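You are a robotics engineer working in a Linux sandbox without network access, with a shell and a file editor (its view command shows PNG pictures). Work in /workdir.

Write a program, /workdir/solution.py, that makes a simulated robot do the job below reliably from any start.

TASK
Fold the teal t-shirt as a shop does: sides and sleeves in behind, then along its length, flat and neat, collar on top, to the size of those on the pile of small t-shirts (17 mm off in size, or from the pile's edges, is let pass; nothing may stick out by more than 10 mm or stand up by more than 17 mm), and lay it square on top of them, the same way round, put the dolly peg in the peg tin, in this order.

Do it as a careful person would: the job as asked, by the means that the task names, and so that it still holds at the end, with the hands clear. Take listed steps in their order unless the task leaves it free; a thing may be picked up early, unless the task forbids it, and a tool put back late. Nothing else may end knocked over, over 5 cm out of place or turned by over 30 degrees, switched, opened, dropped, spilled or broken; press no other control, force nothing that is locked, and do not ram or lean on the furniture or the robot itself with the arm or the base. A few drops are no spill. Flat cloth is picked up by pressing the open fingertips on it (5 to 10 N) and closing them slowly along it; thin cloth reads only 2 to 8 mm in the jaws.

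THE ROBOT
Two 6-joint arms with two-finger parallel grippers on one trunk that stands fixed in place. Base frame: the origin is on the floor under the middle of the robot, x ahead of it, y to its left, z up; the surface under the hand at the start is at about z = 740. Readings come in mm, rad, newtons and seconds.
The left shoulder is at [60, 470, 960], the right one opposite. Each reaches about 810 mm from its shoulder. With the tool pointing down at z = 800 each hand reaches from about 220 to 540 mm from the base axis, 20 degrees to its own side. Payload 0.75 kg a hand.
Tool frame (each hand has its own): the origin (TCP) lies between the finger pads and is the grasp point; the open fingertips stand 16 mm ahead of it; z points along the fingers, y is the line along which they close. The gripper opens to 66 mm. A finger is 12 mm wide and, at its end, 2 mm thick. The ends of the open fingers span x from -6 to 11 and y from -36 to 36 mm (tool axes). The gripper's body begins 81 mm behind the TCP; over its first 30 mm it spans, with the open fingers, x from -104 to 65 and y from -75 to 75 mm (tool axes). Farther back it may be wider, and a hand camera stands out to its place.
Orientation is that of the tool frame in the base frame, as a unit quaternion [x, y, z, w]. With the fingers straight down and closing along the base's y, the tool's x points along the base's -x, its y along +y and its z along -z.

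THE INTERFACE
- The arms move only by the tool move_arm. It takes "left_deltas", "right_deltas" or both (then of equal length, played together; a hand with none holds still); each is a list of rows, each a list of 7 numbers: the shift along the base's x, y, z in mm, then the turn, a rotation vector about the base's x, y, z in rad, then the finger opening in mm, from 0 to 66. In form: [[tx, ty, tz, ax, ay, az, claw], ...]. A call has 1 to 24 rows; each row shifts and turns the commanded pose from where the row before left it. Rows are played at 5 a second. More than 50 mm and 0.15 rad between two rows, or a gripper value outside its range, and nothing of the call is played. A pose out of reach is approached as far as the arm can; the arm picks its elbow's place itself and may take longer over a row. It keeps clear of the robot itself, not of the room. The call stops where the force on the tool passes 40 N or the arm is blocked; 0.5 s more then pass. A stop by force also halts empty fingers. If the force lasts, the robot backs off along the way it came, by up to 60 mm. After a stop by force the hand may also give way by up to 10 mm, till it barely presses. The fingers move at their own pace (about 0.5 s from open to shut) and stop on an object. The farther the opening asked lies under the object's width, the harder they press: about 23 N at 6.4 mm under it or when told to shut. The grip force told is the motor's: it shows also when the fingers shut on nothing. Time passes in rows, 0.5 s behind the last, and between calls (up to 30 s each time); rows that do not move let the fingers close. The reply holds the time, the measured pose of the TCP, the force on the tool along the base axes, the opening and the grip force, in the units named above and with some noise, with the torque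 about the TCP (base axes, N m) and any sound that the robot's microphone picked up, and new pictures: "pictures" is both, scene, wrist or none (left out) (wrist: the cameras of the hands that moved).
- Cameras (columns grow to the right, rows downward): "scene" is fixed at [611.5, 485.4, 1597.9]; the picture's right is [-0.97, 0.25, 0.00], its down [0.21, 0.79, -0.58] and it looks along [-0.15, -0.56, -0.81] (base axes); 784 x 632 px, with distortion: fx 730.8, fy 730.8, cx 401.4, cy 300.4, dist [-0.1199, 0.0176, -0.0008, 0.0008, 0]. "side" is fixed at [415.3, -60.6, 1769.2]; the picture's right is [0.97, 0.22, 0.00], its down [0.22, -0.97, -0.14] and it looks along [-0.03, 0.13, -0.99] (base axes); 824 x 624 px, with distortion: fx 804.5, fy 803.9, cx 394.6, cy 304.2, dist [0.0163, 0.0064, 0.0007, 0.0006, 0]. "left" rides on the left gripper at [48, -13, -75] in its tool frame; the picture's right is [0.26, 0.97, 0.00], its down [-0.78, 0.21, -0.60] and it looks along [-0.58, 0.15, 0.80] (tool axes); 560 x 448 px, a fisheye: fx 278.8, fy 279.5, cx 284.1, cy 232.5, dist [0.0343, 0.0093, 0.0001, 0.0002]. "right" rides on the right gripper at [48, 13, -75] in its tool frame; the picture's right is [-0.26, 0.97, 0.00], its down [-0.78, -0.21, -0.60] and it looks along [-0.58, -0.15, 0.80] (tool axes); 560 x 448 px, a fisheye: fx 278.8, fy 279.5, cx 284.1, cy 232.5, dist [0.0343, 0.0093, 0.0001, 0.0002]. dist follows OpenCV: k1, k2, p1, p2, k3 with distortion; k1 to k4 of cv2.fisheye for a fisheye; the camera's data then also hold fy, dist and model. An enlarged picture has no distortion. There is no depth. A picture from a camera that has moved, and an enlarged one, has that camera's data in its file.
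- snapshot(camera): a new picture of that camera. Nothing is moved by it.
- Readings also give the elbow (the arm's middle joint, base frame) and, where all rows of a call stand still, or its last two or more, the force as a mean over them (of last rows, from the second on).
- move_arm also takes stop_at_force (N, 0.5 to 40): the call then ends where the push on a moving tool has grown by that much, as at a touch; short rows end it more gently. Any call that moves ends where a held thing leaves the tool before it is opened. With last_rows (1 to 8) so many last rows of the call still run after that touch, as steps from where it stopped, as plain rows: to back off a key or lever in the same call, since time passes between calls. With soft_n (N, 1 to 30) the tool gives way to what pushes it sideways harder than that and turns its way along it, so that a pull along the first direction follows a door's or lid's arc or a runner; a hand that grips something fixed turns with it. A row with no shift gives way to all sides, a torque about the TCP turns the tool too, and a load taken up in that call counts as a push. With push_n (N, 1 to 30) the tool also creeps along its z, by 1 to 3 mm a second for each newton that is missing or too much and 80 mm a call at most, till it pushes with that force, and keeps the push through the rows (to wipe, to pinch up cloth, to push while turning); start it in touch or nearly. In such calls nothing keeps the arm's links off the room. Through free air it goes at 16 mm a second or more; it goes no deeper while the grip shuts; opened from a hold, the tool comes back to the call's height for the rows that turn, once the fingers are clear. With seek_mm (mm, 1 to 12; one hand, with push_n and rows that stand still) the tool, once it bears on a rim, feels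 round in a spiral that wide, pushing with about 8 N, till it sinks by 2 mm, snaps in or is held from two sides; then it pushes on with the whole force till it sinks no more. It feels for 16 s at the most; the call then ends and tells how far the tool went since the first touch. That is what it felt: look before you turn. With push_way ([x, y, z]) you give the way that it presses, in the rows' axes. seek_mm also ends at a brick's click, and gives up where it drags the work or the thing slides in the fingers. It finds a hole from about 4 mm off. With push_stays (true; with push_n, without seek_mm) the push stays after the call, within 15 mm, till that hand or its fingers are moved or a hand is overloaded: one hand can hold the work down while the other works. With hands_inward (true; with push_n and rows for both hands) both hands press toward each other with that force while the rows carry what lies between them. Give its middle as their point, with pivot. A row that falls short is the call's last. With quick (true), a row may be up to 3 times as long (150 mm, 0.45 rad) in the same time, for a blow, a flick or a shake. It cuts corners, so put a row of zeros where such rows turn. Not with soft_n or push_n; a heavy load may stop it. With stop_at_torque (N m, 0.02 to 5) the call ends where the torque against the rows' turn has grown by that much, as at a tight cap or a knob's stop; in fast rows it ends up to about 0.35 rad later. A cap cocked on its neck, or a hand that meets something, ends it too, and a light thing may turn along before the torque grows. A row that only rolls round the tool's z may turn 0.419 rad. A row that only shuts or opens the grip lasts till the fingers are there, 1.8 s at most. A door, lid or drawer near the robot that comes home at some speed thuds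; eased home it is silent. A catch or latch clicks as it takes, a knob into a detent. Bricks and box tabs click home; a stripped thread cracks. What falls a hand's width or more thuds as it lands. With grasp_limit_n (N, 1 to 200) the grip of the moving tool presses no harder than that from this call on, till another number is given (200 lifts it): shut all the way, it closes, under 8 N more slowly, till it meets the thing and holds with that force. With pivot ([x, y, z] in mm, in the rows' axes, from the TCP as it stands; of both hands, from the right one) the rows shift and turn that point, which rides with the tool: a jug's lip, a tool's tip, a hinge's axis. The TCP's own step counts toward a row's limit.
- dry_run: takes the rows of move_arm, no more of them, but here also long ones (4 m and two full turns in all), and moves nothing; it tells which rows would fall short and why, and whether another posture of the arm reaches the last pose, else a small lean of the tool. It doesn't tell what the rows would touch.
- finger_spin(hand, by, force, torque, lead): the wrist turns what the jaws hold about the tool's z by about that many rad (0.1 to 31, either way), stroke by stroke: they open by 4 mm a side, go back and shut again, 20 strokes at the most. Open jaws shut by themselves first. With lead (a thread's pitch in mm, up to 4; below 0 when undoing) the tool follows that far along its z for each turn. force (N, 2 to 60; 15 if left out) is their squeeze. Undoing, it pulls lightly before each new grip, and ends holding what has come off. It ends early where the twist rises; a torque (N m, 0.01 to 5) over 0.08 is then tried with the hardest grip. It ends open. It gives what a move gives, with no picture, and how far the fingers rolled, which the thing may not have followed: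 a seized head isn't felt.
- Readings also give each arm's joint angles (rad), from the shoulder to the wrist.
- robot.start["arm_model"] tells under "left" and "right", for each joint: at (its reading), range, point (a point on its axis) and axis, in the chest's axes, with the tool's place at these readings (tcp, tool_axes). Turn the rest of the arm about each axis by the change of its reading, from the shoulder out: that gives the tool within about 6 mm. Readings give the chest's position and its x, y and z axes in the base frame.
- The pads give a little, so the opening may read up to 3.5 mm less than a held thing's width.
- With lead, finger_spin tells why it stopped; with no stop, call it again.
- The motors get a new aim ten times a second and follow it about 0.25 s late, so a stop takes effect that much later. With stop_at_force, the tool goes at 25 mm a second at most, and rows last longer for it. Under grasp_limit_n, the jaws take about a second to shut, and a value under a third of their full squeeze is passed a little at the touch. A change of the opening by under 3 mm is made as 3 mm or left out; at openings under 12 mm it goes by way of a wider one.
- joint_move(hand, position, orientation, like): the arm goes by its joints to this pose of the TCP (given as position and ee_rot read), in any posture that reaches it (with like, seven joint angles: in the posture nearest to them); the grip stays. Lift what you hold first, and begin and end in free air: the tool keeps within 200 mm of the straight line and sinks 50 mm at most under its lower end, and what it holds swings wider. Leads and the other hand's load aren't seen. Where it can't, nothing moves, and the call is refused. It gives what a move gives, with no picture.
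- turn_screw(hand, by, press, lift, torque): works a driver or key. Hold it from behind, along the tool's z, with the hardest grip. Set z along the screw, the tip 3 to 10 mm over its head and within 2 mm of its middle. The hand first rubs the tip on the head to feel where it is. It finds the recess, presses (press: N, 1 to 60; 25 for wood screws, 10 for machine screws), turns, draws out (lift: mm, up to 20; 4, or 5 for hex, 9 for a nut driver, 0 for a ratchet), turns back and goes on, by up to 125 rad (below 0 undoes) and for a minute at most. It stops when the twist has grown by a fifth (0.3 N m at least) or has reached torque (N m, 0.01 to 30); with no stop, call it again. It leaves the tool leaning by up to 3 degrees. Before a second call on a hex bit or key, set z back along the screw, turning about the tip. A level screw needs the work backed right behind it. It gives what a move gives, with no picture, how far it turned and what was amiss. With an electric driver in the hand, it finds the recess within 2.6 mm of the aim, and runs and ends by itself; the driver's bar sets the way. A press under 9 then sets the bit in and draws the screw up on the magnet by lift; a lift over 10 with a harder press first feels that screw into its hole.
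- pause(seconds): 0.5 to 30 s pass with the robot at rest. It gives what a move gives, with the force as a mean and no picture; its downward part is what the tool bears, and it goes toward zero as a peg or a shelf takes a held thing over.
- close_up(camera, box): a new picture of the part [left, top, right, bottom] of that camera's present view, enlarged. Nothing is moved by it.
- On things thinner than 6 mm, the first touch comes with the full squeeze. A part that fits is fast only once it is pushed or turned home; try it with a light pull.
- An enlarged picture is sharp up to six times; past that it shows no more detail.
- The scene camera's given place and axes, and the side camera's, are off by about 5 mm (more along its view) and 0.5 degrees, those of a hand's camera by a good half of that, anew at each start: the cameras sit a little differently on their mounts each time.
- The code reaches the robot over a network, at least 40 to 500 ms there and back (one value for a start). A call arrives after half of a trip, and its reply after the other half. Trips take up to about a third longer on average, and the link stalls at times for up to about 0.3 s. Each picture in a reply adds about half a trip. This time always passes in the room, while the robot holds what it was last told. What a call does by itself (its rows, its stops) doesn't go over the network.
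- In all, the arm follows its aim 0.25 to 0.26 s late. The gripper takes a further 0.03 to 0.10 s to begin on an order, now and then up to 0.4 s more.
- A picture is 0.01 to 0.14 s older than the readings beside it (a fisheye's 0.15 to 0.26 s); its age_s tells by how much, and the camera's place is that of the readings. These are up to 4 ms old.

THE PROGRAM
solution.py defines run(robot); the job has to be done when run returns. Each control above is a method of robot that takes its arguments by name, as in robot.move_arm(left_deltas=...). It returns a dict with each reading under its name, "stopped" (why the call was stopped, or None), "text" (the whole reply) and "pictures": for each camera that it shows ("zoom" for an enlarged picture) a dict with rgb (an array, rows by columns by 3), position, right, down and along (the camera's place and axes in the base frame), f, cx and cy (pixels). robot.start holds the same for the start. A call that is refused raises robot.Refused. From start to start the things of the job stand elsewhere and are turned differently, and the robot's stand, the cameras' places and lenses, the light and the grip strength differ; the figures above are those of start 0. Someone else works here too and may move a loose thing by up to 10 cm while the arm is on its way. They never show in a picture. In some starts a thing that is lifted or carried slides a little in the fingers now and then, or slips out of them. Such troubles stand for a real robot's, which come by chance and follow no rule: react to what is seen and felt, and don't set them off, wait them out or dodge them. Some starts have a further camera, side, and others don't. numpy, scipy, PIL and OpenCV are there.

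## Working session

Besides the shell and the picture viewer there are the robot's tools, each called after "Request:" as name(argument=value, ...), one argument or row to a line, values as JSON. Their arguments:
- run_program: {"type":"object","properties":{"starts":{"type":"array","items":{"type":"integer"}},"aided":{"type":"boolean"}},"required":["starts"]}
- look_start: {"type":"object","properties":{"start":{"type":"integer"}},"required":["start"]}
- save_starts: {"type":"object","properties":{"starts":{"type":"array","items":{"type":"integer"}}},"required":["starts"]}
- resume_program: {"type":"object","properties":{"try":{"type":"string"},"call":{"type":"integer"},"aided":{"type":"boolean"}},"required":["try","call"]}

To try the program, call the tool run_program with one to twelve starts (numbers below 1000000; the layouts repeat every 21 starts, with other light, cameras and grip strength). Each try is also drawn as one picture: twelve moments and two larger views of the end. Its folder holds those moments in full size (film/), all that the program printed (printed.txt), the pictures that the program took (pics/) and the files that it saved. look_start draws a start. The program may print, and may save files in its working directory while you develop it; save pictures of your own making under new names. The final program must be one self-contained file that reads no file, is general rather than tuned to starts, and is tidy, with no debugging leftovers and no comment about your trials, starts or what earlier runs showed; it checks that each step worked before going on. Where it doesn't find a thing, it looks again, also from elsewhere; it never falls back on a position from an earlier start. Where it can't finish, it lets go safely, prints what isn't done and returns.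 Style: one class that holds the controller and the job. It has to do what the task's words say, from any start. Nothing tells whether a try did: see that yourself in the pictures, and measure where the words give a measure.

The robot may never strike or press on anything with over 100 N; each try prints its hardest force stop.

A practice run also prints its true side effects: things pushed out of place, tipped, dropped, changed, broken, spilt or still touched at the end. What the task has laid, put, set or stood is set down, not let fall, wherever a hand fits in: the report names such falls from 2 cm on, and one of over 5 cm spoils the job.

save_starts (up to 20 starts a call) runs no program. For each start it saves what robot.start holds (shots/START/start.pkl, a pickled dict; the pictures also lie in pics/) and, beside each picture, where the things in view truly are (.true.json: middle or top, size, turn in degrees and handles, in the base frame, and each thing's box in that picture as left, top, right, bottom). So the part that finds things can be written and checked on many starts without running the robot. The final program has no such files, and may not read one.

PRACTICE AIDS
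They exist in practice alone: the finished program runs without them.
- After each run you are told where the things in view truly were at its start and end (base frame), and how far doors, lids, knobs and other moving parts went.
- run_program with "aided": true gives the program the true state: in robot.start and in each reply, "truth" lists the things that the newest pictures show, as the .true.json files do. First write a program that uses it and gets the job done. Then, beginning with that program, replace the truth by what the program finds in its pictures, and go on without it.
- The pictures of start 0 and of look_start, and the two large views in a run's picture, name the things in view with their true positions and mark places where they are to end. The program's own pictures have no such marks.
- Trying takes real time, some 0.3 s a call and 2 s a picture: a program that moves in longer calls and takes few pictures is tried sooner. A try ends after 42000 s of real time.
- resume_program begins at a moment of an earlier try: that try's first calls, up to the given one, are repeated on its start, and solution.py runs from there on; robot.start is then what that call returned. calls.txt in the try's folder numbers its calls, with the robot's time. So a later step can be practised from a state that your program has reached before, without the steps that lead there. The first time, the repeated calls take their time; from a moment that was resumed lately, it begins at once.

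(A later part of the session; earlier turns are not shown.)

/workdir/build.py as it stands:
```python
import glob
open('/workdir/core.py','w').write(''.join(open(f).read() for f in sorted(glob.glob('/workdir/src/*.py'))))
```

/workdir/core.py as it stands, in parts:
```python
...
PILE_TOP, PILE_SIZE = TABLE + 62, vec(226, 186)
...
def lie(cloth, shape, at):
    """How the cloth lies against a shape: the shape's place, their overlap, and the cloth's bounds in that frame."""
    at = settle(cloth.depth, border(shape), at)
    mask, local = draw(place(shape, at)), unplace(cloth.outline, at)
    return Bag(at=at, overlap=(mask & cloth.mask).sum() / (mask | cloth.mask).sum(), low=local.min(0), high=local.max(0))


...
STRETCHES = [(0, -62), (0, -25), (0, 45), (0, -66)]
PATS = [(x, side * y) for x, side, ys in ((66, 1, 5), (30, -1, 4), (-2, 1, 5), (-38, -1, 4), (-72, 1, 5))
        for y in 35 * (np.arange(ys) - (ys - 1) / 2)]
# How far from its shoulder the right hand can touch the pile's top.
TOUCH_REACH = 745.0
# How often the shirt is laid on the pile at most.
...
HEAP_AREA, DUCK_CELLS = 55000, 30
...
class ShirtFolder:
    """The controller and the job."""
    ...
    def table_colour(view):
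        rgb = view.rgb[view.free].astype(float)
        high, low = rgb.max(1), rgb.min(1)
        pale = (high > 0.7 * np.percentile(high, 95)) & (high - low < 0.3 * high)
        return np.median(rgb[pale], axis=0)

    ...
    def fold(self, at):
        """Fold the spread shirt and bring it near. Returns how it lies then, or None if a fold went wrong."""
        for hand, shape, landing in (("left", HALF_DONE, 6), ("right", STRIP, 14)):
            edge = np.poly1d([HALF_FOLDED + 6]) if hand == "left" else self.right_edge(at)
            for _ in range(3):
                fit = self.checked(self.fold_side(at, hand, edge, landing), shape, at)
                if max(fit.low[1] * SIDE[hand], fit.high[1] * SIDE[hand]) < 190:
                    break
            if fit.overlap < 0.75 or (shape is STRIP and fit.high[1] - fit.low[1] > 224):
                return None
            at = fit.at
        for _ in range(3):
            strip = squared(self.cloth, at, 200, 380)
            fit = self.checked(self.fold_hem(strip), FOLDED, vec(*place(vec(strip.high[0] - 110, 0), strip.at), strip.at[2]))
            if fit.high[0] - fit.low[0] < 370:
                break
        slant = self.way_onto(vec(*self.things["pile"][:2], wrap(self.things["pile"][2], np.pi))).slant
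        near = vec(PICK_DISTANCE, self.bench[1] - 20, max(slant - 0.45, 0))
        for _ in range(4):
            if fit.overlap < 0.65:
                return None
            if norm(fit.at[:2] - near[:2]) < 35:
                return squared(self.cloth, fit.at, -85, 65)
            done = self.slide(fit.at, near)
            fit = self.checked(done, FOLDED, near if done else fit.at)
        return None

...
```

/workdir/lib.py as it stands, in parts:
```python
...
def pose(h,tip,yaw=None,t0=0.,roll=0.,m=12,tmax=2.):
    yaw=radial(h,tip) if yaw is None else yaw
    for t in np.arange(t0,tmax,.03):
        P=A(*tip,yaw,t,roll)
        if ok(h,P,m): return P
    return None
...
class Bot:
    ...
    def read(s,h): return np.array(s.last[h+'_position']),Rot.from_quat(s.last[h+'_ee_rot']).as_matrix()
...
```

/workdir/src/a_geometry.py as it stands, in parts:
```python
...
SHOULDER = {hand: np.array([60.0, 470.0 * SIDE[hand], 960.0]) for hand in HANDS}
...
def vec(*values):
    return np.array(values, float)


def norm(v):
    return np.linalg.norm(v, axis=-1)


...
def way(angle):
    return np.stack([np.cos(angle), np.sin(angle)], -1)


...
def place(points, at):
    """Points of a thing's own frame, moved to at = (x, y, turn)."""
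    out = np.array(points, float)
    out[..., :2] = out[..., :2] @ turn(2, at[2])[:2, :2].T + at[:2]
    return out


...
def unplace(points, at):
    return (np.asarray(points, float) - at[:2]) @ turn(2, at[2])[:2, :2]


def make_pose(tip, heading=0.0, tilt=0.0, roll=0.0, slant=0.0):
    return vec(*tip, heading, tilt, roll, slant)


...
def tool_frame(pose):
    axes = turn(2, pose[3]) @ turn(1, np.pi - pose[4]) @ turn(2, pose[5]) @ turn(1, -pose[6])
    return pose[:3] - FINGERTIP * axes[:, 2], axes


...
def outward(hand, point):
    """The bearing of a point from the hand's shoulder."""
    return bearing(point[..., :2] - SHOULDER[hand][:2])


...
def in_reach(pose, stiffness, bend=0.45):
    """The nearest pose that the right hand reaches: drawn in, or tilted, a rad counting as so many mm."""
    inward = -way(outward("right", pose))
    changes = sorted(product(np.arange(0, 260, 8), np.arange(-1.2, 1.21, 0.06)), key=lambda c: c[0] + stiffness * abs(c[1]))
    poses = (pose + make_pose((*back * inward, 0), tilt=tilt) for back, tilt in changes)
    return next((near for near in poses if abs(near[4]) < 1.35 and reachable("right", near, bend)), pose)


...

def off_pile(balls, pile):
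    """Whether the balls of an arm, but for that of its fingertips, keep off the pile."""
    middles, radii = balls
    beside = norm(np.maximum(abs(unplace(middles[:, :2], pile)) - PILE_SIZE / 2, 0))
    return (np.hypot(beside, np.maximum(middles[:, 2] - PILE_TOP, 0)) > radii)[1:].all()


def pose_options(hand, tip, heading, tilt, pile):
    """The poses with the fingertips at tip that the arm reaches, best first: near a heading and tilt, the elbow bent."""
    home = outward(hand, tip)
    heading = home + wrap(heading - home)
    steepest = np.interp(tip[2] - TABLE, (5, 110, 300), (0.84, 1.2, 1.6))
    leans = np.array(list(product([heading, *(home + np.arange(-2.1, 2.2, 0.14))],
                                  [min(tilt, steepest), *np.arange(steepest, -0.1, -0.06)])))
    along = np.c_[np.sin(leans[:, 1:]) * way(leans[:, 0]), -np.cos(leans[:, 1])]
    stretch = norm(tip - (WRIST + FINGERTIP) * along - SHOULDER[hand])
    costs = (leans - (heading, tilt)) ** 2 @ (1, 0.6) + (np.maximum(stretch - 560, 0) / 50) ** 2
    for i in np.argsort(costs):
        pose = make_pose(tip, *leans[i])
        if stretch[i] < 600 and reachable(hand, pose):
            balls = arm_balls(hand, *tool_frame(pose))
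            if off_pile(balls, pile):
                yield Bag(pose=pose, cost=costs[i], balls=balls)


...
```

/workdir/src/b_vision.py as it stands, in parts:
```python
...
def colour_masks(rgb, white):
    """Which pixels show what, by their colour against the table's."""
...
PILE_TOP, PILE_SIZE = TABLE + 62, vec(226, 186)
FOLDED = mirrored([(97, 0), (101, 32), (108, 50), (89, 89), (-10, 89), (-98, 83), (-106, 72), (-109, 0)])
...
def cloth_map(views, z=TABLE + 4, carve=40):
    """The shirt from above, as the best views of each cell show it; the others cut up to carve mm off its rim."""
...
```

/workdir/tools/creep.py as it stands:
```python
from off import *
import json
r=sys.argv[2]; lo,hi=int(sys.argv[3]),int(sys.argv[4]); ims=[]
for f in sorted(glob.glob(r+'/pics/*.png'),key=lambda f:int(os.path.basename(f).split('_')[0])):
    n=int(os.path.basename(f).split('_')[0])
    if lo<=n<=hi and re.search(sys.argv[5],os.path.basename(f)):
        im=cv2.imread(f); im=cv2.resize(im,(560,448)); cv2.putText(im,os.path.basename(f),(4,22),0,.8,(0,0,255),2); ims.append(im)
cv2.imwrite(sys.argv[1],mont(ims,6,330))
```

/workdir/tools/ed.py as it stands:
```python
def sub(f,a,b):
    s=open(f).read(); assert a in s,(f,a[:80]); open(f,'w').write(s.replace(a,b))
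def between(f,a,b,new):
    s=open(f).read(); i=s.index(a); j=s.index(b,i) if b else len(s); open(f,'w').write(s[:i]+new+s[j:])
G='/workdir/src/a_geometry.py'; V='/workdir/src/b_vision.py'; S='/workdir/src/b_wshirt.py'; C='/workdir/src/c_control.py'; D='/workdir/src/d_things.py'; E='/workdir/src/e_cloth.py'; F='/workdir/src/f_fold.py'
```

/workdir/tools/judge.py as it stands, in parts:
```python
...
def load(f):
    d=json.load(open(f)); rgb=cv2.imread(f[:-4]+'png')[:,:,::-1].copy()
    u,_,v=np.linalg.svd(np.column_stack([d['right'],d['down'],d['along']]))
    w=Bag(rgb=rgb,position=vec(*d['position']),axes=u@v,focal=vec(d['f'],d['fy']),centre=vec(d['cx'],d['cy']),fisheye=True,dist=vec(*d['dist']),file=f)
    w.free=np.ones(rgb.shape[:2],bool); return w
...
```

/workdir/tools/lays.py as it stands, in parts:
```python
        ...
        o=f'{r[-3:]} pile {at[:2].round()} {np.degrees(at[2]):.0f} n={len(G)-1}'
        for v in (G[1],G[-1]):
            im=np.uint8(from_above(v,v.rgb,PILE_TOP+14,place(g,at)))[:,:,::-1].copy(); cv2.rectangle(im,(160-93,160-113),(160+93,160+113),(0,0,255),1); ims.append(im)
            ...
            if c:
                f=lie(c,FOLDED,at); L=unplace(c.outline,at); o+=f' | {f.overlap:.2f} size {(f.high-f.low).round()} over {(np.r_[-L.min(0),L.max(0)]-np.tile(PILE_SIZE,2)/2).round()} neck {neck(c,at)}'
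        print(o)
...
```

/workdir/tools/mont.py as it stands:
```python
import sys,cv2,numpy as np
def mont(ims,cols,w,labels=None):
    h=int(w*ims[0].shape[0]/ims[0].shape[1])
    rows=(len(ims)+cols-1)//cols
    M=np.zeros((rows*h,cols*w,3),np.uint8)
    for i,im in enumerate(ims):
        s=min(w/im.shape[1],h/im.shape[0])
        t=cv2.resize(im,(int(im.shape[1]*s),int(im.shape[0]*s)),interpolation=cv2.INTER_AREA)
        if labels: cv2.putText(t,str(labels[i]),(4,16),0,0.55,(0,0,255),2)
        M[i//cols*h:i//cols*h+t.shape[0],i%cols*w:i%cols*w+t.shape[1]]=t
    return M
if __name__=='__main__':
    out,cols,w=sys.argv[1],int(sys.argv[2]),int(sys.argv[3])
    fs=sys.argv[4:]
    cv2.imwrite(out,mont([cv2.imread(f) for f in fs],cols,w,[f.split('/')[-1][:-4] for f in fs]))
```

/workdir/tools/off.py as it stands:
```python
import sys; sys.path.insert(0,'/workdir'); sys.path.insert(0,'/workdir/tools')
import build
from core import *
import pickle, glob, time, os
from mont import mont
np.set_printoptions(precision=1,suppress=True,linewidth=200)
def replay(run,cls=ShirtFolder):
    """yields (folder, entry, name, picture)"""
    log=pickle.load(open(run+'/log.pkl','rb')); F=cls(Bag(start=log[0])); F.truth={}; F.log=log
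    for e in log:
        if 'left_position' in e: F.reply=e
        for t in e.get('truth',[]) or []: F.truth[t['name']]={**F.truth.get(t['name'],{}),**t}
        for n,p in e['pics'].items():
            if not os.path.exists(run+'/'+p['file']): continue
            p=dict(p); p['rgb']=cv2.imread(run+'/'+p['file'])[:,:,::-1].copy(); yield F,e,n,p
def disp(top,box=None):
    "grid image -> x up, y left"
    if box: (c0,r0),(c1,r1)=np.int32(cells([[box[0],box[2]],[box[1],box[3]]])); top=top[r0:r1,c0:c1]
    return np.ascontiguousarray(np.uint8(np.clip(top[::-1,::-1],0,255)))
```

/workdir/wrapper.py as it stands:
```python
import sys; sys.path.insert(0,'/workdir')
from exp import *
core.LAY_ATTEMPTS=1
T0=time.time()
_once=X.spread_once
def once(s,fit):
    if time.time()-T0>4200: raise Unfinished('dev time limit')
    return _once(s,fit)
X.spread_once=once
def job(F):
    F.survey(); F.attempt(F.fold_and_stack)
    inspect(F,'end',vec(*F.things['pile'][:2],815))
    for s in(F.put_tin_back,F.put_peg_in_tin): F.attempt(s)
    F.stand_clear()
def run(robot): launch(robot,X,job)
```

```bash
cd /workdir; export PYTHONPATH=$PYTHONPATH:/workdir:/workdir/tools; sed -e 's/for v in (G\[1\],G\[-1\]):/for v in G[1:]:/' -e "s/o+=f' | {f.overlap/o+=f'\\\\n   {os.path.basename(v.file)[:4]} {f.overlap/" tools/lays.py > tools/lays2.py; rm -f a.png; python tools/lays2.py a.png runs/060_start538 runs/060_start559 runs/060_start580 runs/060_start601 runs/060_start622 runs/059_start517
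```

```text
538 pile [ 745. -249.] 40 n=8
   245_ 0.92 size [227. 207.] over [10. 15. -2. -2.] neck 4
   252_ 0.92 size [228. 207.] over [12. 10.  1. -0.] neck -3
   257_ 0.92 size [226. 204.] over [8. 9. 1. 1.] neck -3
   261_ 0.92 size [225. 204.] over [5. 9. 1. 3.] neck -3
   266_ 0.91 size [233. 201.] over [5. 7. 3. 4.] neck 15
   270_ 0.92 size [233. 202.] over [3. 9. 5. 4.] neck 3
   275_ 0.90 size [234. 200.] over [5. 8. 3. 3.] neck 2
   289_ 0.90 size [239. 199.] over [9. 7. 4. 5.] neck 8
559 pile [ 742. -245.] 40 n=12
   299_ 0.88 size [222. 212.] over [-7. 22.  3.  5.] neck 13
   305_ 0.89 size [224. 205.] over [-5. 16.  6.  5.] neck 18
   310_ 0.88 size [227. 209.] over [-5. 16.  6.  8.] neck 18
   314_ 0.88 size [227. 211.] over [-4. 14.  5.  9.] neck 20
   319_ 0.87 size [227. 209.] over [-4. 12.  4. 11.] neck 18
   323_ 0.88 size [228. 209.] over [ 2.  9.  3. 11.] neck 19
   327_ 0.87 size [229. 208.] over [-1.  9.  4. 12.] neck 20
   332_ 0.87 size [228. 207.] over [-2.  8.  4. 13.] neck 17
   345_ 0.86 size [231. 208.] over [-1.  9.  6. 11.] neck 24
   352_ 0.86 size [230. 210.] over [-1. 10.  6. 12.] neck 23
   356_ 0.85 size [234. 207.] over [ 3. 10.  6. 12.] neck 23
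   370_ 0.86 size [233. 206.] over [ 2. 10.  7. 10.] neck 22
559 pile [ 750. -245.] 39 n=14
   672_ 0.81 size [253. 223.] over [25.  9.  8. 29.] neck -14
   679_ 0.82 size [254. 222.] over [25.  9. 10. 27.] neck -18
   683_ 0.82 size [260. 220.] over [25.  5. 10. 29.] neck -13
   687_ 0.81 size [258. 221.] over [24.  6. 12. 29.] neck -11
   691_ 0.81 size [256. 223.] over [24.  7. 15. 29.] neck -11
   704_ 0.82 size [250. 220.] over [24.  6. 15. 28.] neck -10
   710_ 0.82 size [249. 222.] over [25.  6. 16. 27.] neck -12
   714_ 0.81 size [263. 219.] over [24.  6. 16. 27.] neck -9
   718_ 0.81 size [262. 222.] over [25.  5. 17. 28.] neck -8
   723_ 0.81 size [263. 220.] over [25.  5. 17. 28.] neck -7
   727_ 0.81 size [262. 221.] over [26.  6. 17. 28.] neck -7
   731_ 0.81 size [259. 222.] over [26.  6. 17. 28.] neck -7
   735_ 0.81 size [254. 222.] over [26.  5. 17. 28.] neck -5
   748_ 0.82 size [254. 220.] over [23.  6. 16. 27.] neck -6
559 pile [ 753. -244.] 40 n=7
   943_ 0.83 size [216. 184.] over [-11.  15.  11.  -8.] neck -30
   949_ 0.84 size [217. 184.] over [-14.  14.  15.  -6.] neck -30
   953_ 0.87 size [220. 180.] over [-13.  13.  13.  -6.] neck -30
   957_ 0.87 size [222. 180.] over [-9. -0.  5. -6.] neck -27
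   962_ 0.88 size [230. 178.] over [ 1.  4.  3. -5.] neck -27
   966_ 0.88 size [231. 181.] over [ 1. -1.  4. -1.] neck -20
   978_ 0.89 size [231. 181.] over [ 0. -1.  5.  2.] neck -12
580 pile [ 743. -248.] 40 n=15
   285_ 0.77 size [215. 174.] over [-33.  20.  18. -13.] neck -30
   292_ 0.79 size [213. 168.] over [-33.  16.  17. -14.] neck -30
   296_ 0.81 size [213. 167.] over [-32.  12.  15. -14.] neck -30
   301_ 0.81 size [221. 168.] over [-27.   7.  19. -12.] neck -30
   305_ 0.82 size [225. 167.] over [-18.  -4.  16. -14.] neck -27
   309_ 0.84 size [223. 170.] over [-15.  -6.  12. -10.] neck -7
   314_ 0.85 size [221. 170.] over [-11.  -7.   6. -10.] neck 2
   318_ 0.87 size [222. 167.] over [ -8. -12.   4.  -7.] neck -4
   332_ 0.88 size [227. 172.] over [-15.  -9.  15.  -5.] neck -7
   338_ 0.88 size [228. 171.] over [-17.  -9.  19.  -6.] neck -4
   343_ 0.89 size [230. 169.] over [-9. -9. 15. -2.] neck -12
   347_ 0.88 size [233. 168.] over [ -3. -14.  10.  -4.] neck -3
   351_ 0.88 size [230. 168.] over [ -3. -14.   7.  -5.] neck -2
   356_ 0.88 size [232. 166.] over [ -2. -14.   8.  -6.] neck -4
   369_ 0.88 size [236. 171.] over [ -5. -10.  15.  -4.] neck -10
580 pile [ 762. -262.] 38 n=14
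   649_ 0.88 size [211. 213.] over [-5. 34. -9. -7.] neck -21
   656_ 0.87 size [217. 211.] over [-4. 22. -4. -1.] neck -30
   660_ 0.87 size [220. 209.] over [-5. 24. -4.  2.] neck -16
   664_ 0.86 size [224. 207.] over [-5. 14.  2. 11.] neck -24
   668_ 0.86 size [230. 205.] over [ 1. 12. -0. 10.] neck -20
   681_ 0.87 size [229. 209.] over [ 3. 11.  0. 10.] neck -13
   687_ 0.87 size [229. 210.] over [ 0.  7.  3. 13.] neck 8
   691_ 0.87 size [228. 210.] over [ 0.  8.  1. 13.] neck -9
   695_ 0.88 size [229. 212.] over [ 1. 10.  1. 12.] neck -9
   700_ 0.88 size [228. 210.] over [ 0. 12.  2.  8.] neck -13
   704_ 0.88 size [229. 211.] over [ 1. 14.  2.  8.] neck -18
   708_ 0.88 size [229. 210.] over [ 1. 14.  2.  8.] neck -14
   712_ 0.88 size [229. 211.] over [ 2. 16.  1.  7.] neck -15
   725_ 0.89 size [229. 209.] over [ 1. 14.  1.  7.] neck -13
580 pile [ 766. -268.] 40 n=17
   1022 0.84 size [244. 205.] over [18. 16. -9. 11.] neck -24
   1028 0.85 size [240. 208.] over [17. 16. -8. 11.] neck -26
   1032 0.84 size [240. 208.] over [17. 14. -5. 13.] neck -28
   1036 0.84 size [241. 206.] over [17. 10. -1. 16.] neck -22
   1040 0.84 size [242. 204.] over [17.  7. -2. 17.] neck -21
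   1045 0.85 size [240. 207.] over [17.  7. -1. 17.] neck -18
   1049 0.84 size [242. 204.] over [18.  7. -2. 17.] neck -20
   1053 0.84 size [241. 204.] over [18.  6. -2. 18.] neck -19
   1065 0.86 size [243. 202.] over [17.  3.  2. 17.] neck -11
   1071 0.84 size [244. 202.] over [17.  1.  3. 18.] neck -4
   1075 0.85 size [246. 204.] over [17.  1.  3. 17.] neck -6
   1080 0.85 size [245. 204.] over [17.  1.  3. 17.] neck -3
   1084 0.85 size [245. 204.] over [17.  1.  2. 17.] neck -5
   1088 0.85 size [245. 204.] over [17.  2.  3. 17.] neck -5
   1092 0.86 size [246. 206.] over [17.  2.  2. 16.] neck -4
   1096 0.86 size [246. 206.] over [17.  3.  3. 16.] neck -3
   1108 0.85 size [256. 204.] over [17.  6. 12. 14.] neck -7
601 pile [ 739. -246.] 41 n=8
   240_ 0.92 size [218. 180.] over [-1. -1. -8. -4.] neck 11
   247_ 0.92 size [228. 177.] over [ 0.  1.  2. -0.] neck 19
   252_ 0.93 size [226. 178.] over [-1. -4.  1.  1.] neck 18
   256_ 0.93 size [226. 177.] over [-1. -2.  0. -2.] neck 16
   261_ 0.94 size [227. 178.] over [ 1. -4. -0. -2.] neck 15
   265_ 0.94 size [231. 179.] over [-1. -3.  6. -2.] neck 14
   270_ 0.93 size [229. 179.] over [ 4. -5. -1. -3.] neck 10
   283_ 0.94 size [233. 180.] over [ 2. -3.  2. -1.] neck 14
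622 pile [ 747. -245.] 40 n=16
   249_ 0.92 size [217. 204.] over [ 5. 12. -7.  0.] neck 4
   256_ 0.93 size [225. 193.] over [11.  2. -0.  1.] neck 18
   260_ 0.93 size [226. 194.] over [8. 2. 2. 2.] neck 17
   265_ 0.93 size [224. 195.] over [6. 1. 1. 4.] neck 19
   269_ 0.93 size [224. 195.] over [5. 0. 2. 3.] neck 17
   274_ 0.94 size [225. 195.] over [5. 0. 3. 3.] neck 17
   278_ 0.94 size [225. 193.] over [4. 0. 4. 3.] neck 15
   283_ 0.94 size [224. 195.] over [5. 4. 2. 1.] neck 8
   296_ 0.90 size [234. 191.] over [10. 11.  2. -8.] neck -5
   303_ 0.92 size [233. 201.] over [11.  9.  3.  0.] neck 4
   307_ 0.91 size [231. 203.] over [10.  9.  2.  4.] neck 2
   312_ 0.91 size [233. 203.] over [9. 9. 1. 7.] neck 3
   316_ 0.90 size [237. 203.] over [9. 8. 3. 7.] neck 5
   320_ 0.89 size [238. 203.] over [7. 9. 4. 7.] neck 4
   325_ 0.90 size [237. 203.] over [7. 9. 4. 7.] neck 4
   338_ 0.88 size [242. 205.] over [ 9.  7.  8. 10.] neck 7
622 pile [ 784. -254.] 36 n=10
   566_ 0.86 size [229. 227.] over [ 7. 15. -3. 24.] neck -11
   573_ 0.86 size [235. 225.] over [ 7. 12.  2. 26.] neck -3
   577_ 0.86 size [236. 222.] over [ 6. 11.  4. 24.] neck -3
   581_ 0.86 size [236. 222.] over [ 5. 12.  5. 24.] neck -1
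   585_ 0.87 size [236. 223.] over [ 5. 13.  6. 24.] neck -6
   589_ 0.86 size [235. 222.] over [ 3. 13.  6. 23.] neck -1
   594_ 0.86 size [236. 221.] over [ 3. 14.  6. 23.] neck -4
   606_ 0.87 size [238. 222.] over [ 2. 13. 10. 23.] neck 2
   613_ 0.86 size [237. 225.] over [ 3. 15. 10. 25.] neck -9
   626_ 0.86 size [237. 224.] over [ 4. 14.  7. 25.] neck -9
622 pile [ 785. -254.] 36 n=11
   875_ 0.93 size [217. 194.] over [-14.  24.   5. -16.] neck -22
   881_ 0.92 size [223. 201.] over [-11.  23.   5. -10.] neck -14
   885_ 0.89 size [223. 204.] over [-5. 22.  3. -4.] neck -12
   890_ 0.88 size [225. 203.] over [-8. 18.  7.  3.] neck -5
   894_ 0.88 size [225. 204.] over [-10.  15.  10.   6.] neck 0
   898_ 0.88 size [228. 204.] over [-3. 12.  4.  7.] neck 4
   902_ 0.88 size [226. 206.] over [-4. 13.  4.  7.] neck 4
   906_ 0.88 size [228. 208.] over [-3. 12.  4. 10.] neck 4
   919_ 0.86 size [235. 212.] over [ 3. 10.  6. 10.] neck 11
   925_ 0.84 size [236. 207.] over [ 3. 11.  7. 11.] neck 13
   937_ 0.85 size [236. 209.] over [ 3. 14.  6. 12.] neck 18
517 pile [ 746. -248.] 40 n=6
   228_ 0.85 size [209. 206.] over [-14.  15.  -3.   5.] neck -25
   235_ 0.87 size [210. 201.] over [-16.  11.  -1.   6.] neck -30
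   240_ 0.88 size [215. 195.] over [-13.   4.   0.   6.] neck -30
   244_ 0.88 size [211. 200.] over [ -4.   9. -11.   6.] neck -30
   249_ 0.90 size [214. 196.] over [-4.  5. -6.  7.] neck -30
   263_ 0.90 size [212. 196.] over [-6.  5. -3.  8.] neck -27
```

```bash
cd /workdir; export PYTHONPATH=$PYTHONPATH:/workdir:/workdir/tools; python - <<'E'
from off import *
for R in (745,735,730,725,720,715):
  for pile in (vec(725,-253,.7),vec(735,-250,.6)):
    o=[]
    for name,track,heading in (('pat',[(*p,z,36) for p in PATS for z in (47,1,47)],pile[2]-np.pi/2),('stretch',[(*p,z,40) for p in STRETCHES for z in (58,6)],pile[2]-np.pi/2),('stroke',[(50,-40,3,24),(70,-55,3,24)],outward('right',pile))):
        tips=place(np.array(track)[:,:3]+vec(0,0,PILE_TOP),pile)
        for tip in tips: tip[:2]-=way(outward('right',tip))*max(norm((tip-SHOULDER['right'])[:2])-R,0)
        p=next(pose_options('right',tips[norm(tips-SHOULDER['right']).argmax()],heading,.1,pile)); tcp,ax=tool_frame(p.pose)
        o.append((name,p.pose[3:5].round(2).tolist(),round((tcp+ax@vec(65,13,-81))[2]-PILE_TOP)))
    print(R,o)
E
```

```text
745 [('pat', [0.12, 0.86], 15), ('stretch', [-0.19, 0.88], 18), ('stroke', [0.29, 0.87], 16)]
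745 [('pat', [0.16, 0.86], 15), ('stretch', [-0.19, 0.88], 18), ('stroke', [0.28, 0.87], 16)]
735 [('pat', [0.16, 0.86], 15), ('stretch', [-0.19, 0.88], 18), ('stroke', [0.32, 0.87], 16)]
735 [('pat', [-0.03, 0.86], 15), ('stretch', [-0.19, 0.88], 18), ('stroke', [0.32, 0.87], 16)]
730 [('pat', [-0.16, 0.86], 15), ('stretch', [-0.19, 0.88], 18), ('stroke', [0.28, 0.81], 23)]
730 [('pat', [-0.08, 0.86], 15), ('stretch', [-0.19, 0.88], 18), ('stroke', [0.28, 0.81], 23)]
725 [('pat', [-0.11, 0.86], 15), ('stretch', [-0.18, 0.88], 18), ('stroke', [0.32, 0.81], 23)]
725 [('pat', [-0.12, 0.86], 15), ('stretch', [-0.19, 0.88], 18), ('stroke', [0.32, 0.81], 23)]
720 [('pat', [0.02, 0.86], 15), ('stretch', [-0.18, 0.88], 18), ('stroke', [0.32, 0.81], 23)]
720 [('pat', [-0.12, 0.86], 15), ('stretch', [-0.19, 0.88], 18), ('stroke', [0.32, 0.81], 23)]
715 [('pat', [-0.12, 0.86], 15), ('stretch', [-0.32, 0.88], 18), ('stroke', [0.32, 0.75], 30)]
715 [('pat', [-0.22, 0.86], 15), ('stretch', [-0.33, 0.88], 18), ('stroke', [0.32, 0.75], 30)]
```

```bash
cd /workdir; export PYTHONPATH=$PYTHONPATH:/workdir:/workdir/tools; python - <<'E'
from ed import *
between(G,'def off_pile(','def pose_options','''def off_pile(balls, pile):
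    """Whether an arm keeps off the pile: its fingers but for their tips, and the rest of it by a shirt's thickness."""
    middles, radii = balls
    beside = norm(np.maximum(abs(unplace(middles[:, :2], pile)) - PILE_SIZE / 2, 0))
    gaps = np.hypot(beside, np.maximum(middles[:, 2] - PILE_TOP, 0)) - radii
    return gaps[1:3].min() > 0 and gaps[3:].min() > 10


''')
sub(C,'TOUCH_REACH = 745.0','TOUCH_REACH = 730.0')
sub(F,'''            if fit.overlap < 0.65:
                return None''','''            if fit.overlap < 0.7 or len(self.cloth.duck) > DUCK_CELLS:
                return None''')
E
python - <<'E'
from off import *
import json
exec(open('/workdir/tools/judge.py').read().split('ims=[]')[0].split('import json,glob,os')[1])
R=TOUCH_REACH
for pile in (vec(725,-253,.7),vec(735,-250,.6),vec(606,-602,.36)):
    o=[]
    for name,track,heading in (('pat',[(*p,z,36) for p in PATS for z in (47,1,47)],pile[2]-np.pi/2),('stretch',[(*p,z,40) for p in STRETCHES for z in (58,6)],pile[2]-np.pi/2),('stroke',[(50,-40,53,24),(50,-40,3,24),(70,-55,3,24),(70,-55,60,24)],outward('right',pile))):
        tips=place(np.array(track)[:,:3]+vec(0,0,PILE_TOP),pile)
        for tip in tips: tip[:2]-=way(outward('right',tip))*max(norm((tip-SHOULDER['right'])[:2])-R,0)
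        p=next(pose_options('right',tips[norm(tips-SHOULDER['right']).argmax()],heading,.1,pile)); tcp,ax=tool_frame(p.pose)
        ps=np.array([in_reach(make_pose(tip,*p.pose[3:5]),30,.3) for tip in tips])
        o.append((name,p.pose[3:5].round(2).tolist(),round((tcp+ax@vec(65,13,-81))[2]-PILE_TOP),ps[:,4].max().round(2),norm(ps[:,:3]-tips).max()))
    print(R,o)
# the packets: overlap and print cells, from both hands' overview pictures and the fixed cameras
def loadany(f):
    d=json.load(open(f)); w=load(f); w.fisheye=d.get('model')=='fisheye'; return w
for r,ns in (('060_start580',(256,625,1000)),('060_start622',(225,547,853)),('060_start559',(274,649,921)),('060_start500',(205,)),('060_start501',(185,)),('060_start502',(177,)),('060_start503',(184,)),('060_start504',(179,)),('060_start505',(224,484)),('060_start506',(225,585))):
    for n in ns:
        vs=[loadany(f'runs/{r}/pics/{n-1:03d}_left.json'),loadany(f'runs/{r}/pics/{n:03d}_right.json')]
        for v in vs: v.masks=colour_masks(v.rgb,ShirtFolder.table_colour(v))
        c=cloth_map(vs,754,carve=3); f=max((lie(c,FOLDED,vec(*c.centre,a)) for a in (0,.25)),key=lambda f:f.overlap)
        print(r,n,round(f.overlap,2),f.high-f.low,len(c.duck))
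E
grep -n "duck" src/b_vision.py
```

```text
730.0 [('pat', [0.12, 0.74], 29, np.float64(0.8), np.float64(0.0)), ('stretch', [-0.05, 0.76], 32, np.float64(0.76), np.float64(0.0)), ('stroke', [0.28, 0.75], 30, np.float64(0.75), np.float64(0.0))]
730.0 [('pat', [0.2, 0.74], 29, np.float64(0.74), np.float64(0.0)), ('stretch', [-0.05, 0.76], 32, np.float64(0.76), np.float64(0.0)), ('stroke', [0.28, 0.75], 30, np.float64(0.75), np.float64(0.0))]
730.0 [('pat', [-0.97, 0.62], 42, np.float64(0.62), np.float64(0.0)), ('stretch', [-1.21, 0.34], 76, np.float64(0.34), np.float64(0.0)), ('stroke', [-0.24, 0.45], 63, np.float64(0.45), np.float64(0.0))]
060_start580 256 0.88 [254.1 178.6] 0
060_start580 625 0.86 [262.3 187.6] 0
060_start580 1000 0.72 [271.7 255.1] 68
060_start622 225 0.85 [245.  188.8] 0
060_start622 547 0.87 [239.5 193. ] 0
060_start622 853 0.8 [269.3 212.9] 0
060_start559 274 0.84 [263.3 192.2] 0
060_start559 649 0.82 [255.8 213.1] 0
060_start559 921 0.82 [259.5 201.9] 0
060_start500 205 0.9 [246.8 185.7] 0
060_start501 185 0.76 [242.2 253.1] 0
060_start502 177 0.8 [235.4 241.2] 0
060_start503 184 0.79 [253.4 216.7] 0
060_start504 179 0.66 [281.4 241.2] 0
060_start505 224 0.9 [249.6 178.9] 0
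060_start505 484 0.9 [237.5 178. ] 0
060_start506 225 0.82 [221.7 216.7] 0
060_start506 585 0.79 [233.6 228.5] 0
90:        duck=(hue > 38) & (hue < 75) & (sat > 0.35) & (val > 0.25 * level),
168:        plain = view.free & (cv2.dilate(np.uint8(m.teal | m.tin | m.duck), np.ones((5, 5))) == 0)
204:    votes, duck = np.zeros((2, *GRID.shape[:2]))
211:        duck = np.maximum(duck, from_above(view, view.masks.duck & pixels, z))
222:               duck=GRID[mask & (duck > 0.5)], hidden=1 - seen[rim].mean(), views=views)
```

```bash
cd /workdir; export PYTHONPATH=$PYTHONPATH:/workdir:/workdir/tools; python build.py; cp wrapper.py solution.py; timeout 560 python tools/dry.py 13 0 2 17 2>&1 | tail; cp core.py solution.py; awk 'length>130' solution.py; python -m pyflakes solution.py
```

```text
13 27s drag@59 lay@82 lay@113 side@142 side@158 hem@194 slide@209 stack slant 0.7 [-0.5 -0.7 -0.6 -0.9 -1.2 -1.2 -1.2] -1.25@247 end 415
0 21s lay@51 lay@83 side@104 side@120 hem@154 slide@169 stack slant 0.0 [-0.2 -0.2 -0.4 -0.9 -1.2 -1.2 -1.2] -1.25@208 end 362
JOINT left [512.5  80.2 895.5] [-0.7 -0.3  0.2 -0.1  1.7 -1.9] [-0.7 -0.2  0.  -0.1  1.8 -1.9]
2 32s drag@48 lay@80 lay@111 side@133 side@149 hem@173 slide@189 stack slant 0.0 [-0.2 -0.2 -0.4 -0.9 -1.2 -1.2 -1.2] -1.25@231 end 401
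17 24s drag@45 lay@75 lay@107 side@128 side@144 hem@180 slide@194 stack slant 0.0 [-0.4 -0.6 -0.5 -0.9 -1.2 -1.2 -1.2] -1.25@234 end 396
python3.13: No module named pyflakes
```

Request:
run_program(
  starts=[643,664,685,706],
)

```text
start 643: the program ran to its end; ended at 583 s after 244 calls; force stops 0; side effects: none; picture: runs/061_start643/film.png
truly, at the start (base frame, mm): teal t-shirt middle [513.0, 48.0, 766.0], its own corners (two of the hem, then the upper outer ends) [[530.0, 58.0, 741.0], [464.0, 67.0, 741.0], [422.0, 72.0, 745.0], [612.0, 54.0, 741.0]], the middle of its top edge [423.0, 119.0, 741.0], 24% lying open; dolly peg middle [243.0, 97.0, 747.0], turned -139.0 degrees; peg tin top [290.0, 256.0, 744.0], turned -64.0 degrees; peg tin middle [290.0, 256.0, 765.0], turned -64.0 degrees
truly, at the end (base frame, mm): teal t-shirt middle [726.0, -248.0, 814.0], its own corners (two of the hem, then the upper outer ends) [[779.0, -180.0, 809.0], [796.0, -219.0, 811.0], [736.0, -194.0, 803.0], [708.0, -229.0, 817.0]], the middle of its top edge [807.0, -175.0, 804.0], 28% lying open; dolly peg middle [286.0, 264.0, 751.0], turned 117.0 degrees; peg tin top [290.0, 263.0, 744.0], turned -63.0 degrees; peg tin middle [290.0, 263.0, 765.0], turned -63.0 degrees

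start 664: the program ran to its end; ended at 1141 s after 507 calls; force stops 0; side effects: none; picture: runs/061_start664/film.png
truly, at the start (base frame, mm): teal t-shirt middle [513.0, 48.0, 766.0], its own corners (two of the hem, then the upper outer ends) [[530.0, 58.0, 741.0], [464.0, 67.0, 741.0], [422.0, 72.0, 745.0], [612.0, 54.0, 741.0]], the middle of its top edge [423.0, 119.0, 741.0], 24% lying open; dolly peg middle [243.0, 97.0, 747.0], turned -139.0 degrees; peg tin top [290.0, 256.0, 744.0], turned -64.0 degrees; peg tin middle [290.0, 256.0, 765.0], turned -64.0 degrees
truly, at the end (base frame, mm): teal t-shirt middle [735.0, -246.0, 815.0], its own corners (two of the hem, then the upper outer ends) [[784.0, -216.0, 810.0], [783.0, -226.0, 808.0], [742.0, -180.0, 803.0], [764.0, -177.0, 825.0]], the middle of its top edge [814.0, -174.0, 808.0], 26% lying open; dolly peg middle [285.0, 255.0, 751.0], turned 114.0 degrees; peg tin top [288.0, 256.0, 744.0], turned -65.0 degrees; peg tin middle [288.0, 256.0, 765.0], turned -65.0 degrees

start 685: the program ran to its end; ended at 622 s after 277 calls; force stops 0; side effects: none; picture: runs/061_start685/film.png
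truly, at the start (base frame, mm): teal t-shirt middle [513.0, 48.0, 766.0], its own corners (two of the hem, then the upper outer ends) [[530.0, 58.0, 741.0], [464.0, 67.0, 741.0], [422.0, 72.0, 745.0], [612.0, 54.0, 741.0]], the middle of its top edge [423.0, 119.0, 741.0], 24% lying open; dolly peg middle [243.0, 97.0, 747.0], turned -139.0 degrees; peg tin top [290.0, 256.0, 744.0], turned -64.0 degrees; peg tin middle [290.0, 256.0, 765.0], turned -64.0 degrees
truly, at the end (base frame, mm): teal t-shirt middle [729.0, -245.0, 815.0], its own corners (two of the hem, then the upper outer ends) [[748.0, -165.0, 804.0], [792.0, -208.0, 811.0], [742.0, -189.0, 803.0], [706.0, -212.0, 817.0]], the middle of its top edge [809.0, -162.0, 808.0], 27% lying open; dolly peg middle [288.0, 257.0, 751.0], turned 116.0 degrees; peg tin top [289.0, 257.0, 744.0], turned -64.0 degrees; peg tin middle [289.0, 257.0, 765.0], turned -64.0 degrees

start 706: the program ran to its end; ended at 897 s after 336 calls; force stops 0; side effects: none; picture: runs/061_start706/film.png
truly, at the start (base frame, mm): teal t-shirt middle [513.0, 48.0, 766.0], its own corners (two of the hem, then the upper outer ends) [[530.0, 58.0, 741.0], [464.0, 67.0, 741.0], [422.0, 72.0, 745.0], [612.0, 54.0, 741.0]], the middle of its top edge [423.0, 119.0, 741.0], 24% lying open; dolly peg middle [243.0, 97.0, 747.0], turned -139.0 degrees; peg tin top [290.0, 256.0, 744.0], turned -64.0 degrees; peg tin middle [290.0, 256.0, 765.0], turned -64.0 degrees
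truly, at the end (base frame, mm): teal t-shirt middle [727.0, -245.0, 816.0], its own corners (two of the hem, then the upper outer ends) [[743.0, -189.0, 817.0], [736.0, -288.0, 810.0], [753.0, -183.0, 803.0], [731.0, -202.0, 825.0]], the middle of its top edge [818.0, -163.0, 804.0], 28% lying open; dolly peg middle [286.0, 259.0, 751.0], turned 119.0 degrees; peg tin top [287.0, 257.0, 744.0], turned -63.0 degrees; peg tin middle [287.0, 257.0, 765.0], turned -63.0 degrees
```

```bash
cd /workdir; export PYTHONPATH=$PYTHONPATH:/workdir:/workdir/tools; cmp core.py solution.py && echo same; cp -r src src_old61; tail -n3 runs/061*/printed.txt; rm -f a.png; python tools/lays.py a.png runs/061_*
```

```text
same
==> runs/061_start643/printed.txt <==

==> runs/061_start664/printed.txt <==

==> runs/061_start685/printed.txt <==

==> runs/061_start706/printed.txt <==
643 pile [ 742. -245.] 41 n=4 | 0.90 size [233. 197.] over [1. 9. 6. 2.] neck -6 | 0.89 size [237. 198.] over [-0.  5. 10.  5.] neck 1
664 no lay
664 pile [ 741. -242.] 41 n=6 | 0.88 size [224. 186.] over [ -1.   7.   6. -14.] neck -27 | 0.89 size [228. 186.] over [-4.  1.  6. -2.] neck -4
685 pile [ 745. -246.] 41 n=5 | 0.93 size [224. 187.] over [-7. -1.  5.  3.] neck -5 | 0.94 size [227. 187.] over [-5. -0.  6.  1.] neck 4
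706 pile [ 741. -248.] 40 n=16 | 0.89 size [211. 191.] over [-15.  16.  -1.  -8.] neck -18 | 0.91 size [230. 194.] over [-4.  9.  8.  3.] neck -14
```

View /workdir/a.png

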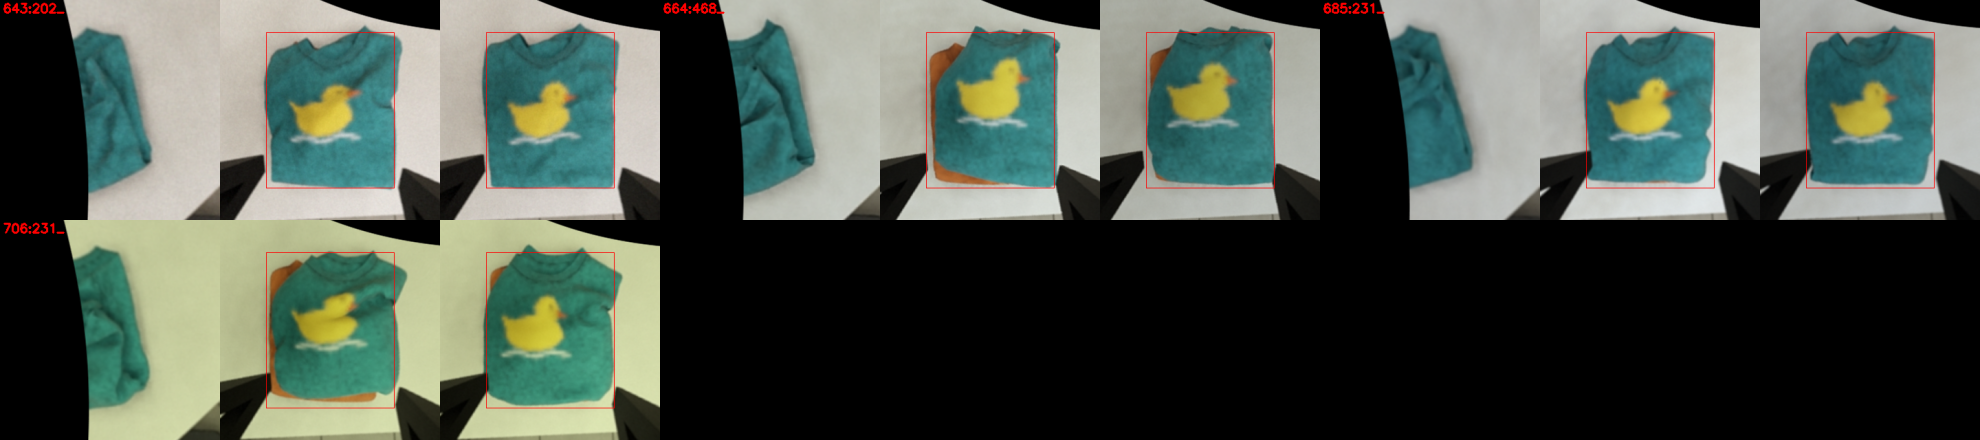

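```bash
cd /workdir; export PYTHONPATH=$PYTHONPATH:/workdir:/workdir/tools; rm -f a.png; python tools/creep.py a.png runs/061_start664 190 300 'right|scene|side'; sed -n 185,225p runs/061_start664/calls.txt | tr '\n' ';'
```

```text
185 383.0 s move_arm;186 383.1 s snapshot;187 383.5 s snapshot;188 385.3 s move_arm;189 387.0 s move_arm;190 389.1 s move_arm;191 391.0 s move_arm;192 396.5 s move_arm;193 396.7 s snapshot;194 397.0 s snapshot;195 397.3 s snapshot;196 397.6 s snapshot;197 403.0 s move_arm;198 403.2 s snapshot;199 405.5 s move_arm;200 405.7 s snapshot;201 410.8 s move_arm;202 415.4 s move_arm;203 415.6 s snapshot;204 419.9 s move_arm;205 422.9 s move_arm;206 425.5 s joint_move;207 430.1 s move_arm;208 432.7 s joint_move;209 437.2 s move_arm;210 437.4 s snapshot;211 437.7 s snapshot;212 438.0 s snapshot;213 438.3 s snapshot;214 443.5 s move_arm;215 443.7 s snapshot;216 444.1 s snapshot;217 445.9 s move_arm;218 447.6 s move_arm;219 451.3 s move_arm;220 452.5 s move_arm;221 453.6 s move_arm;222 454.5 s move_arm;223 455.6 s move_arm;224 460.5 s move_arm;225 462.5 s move_arm;
```

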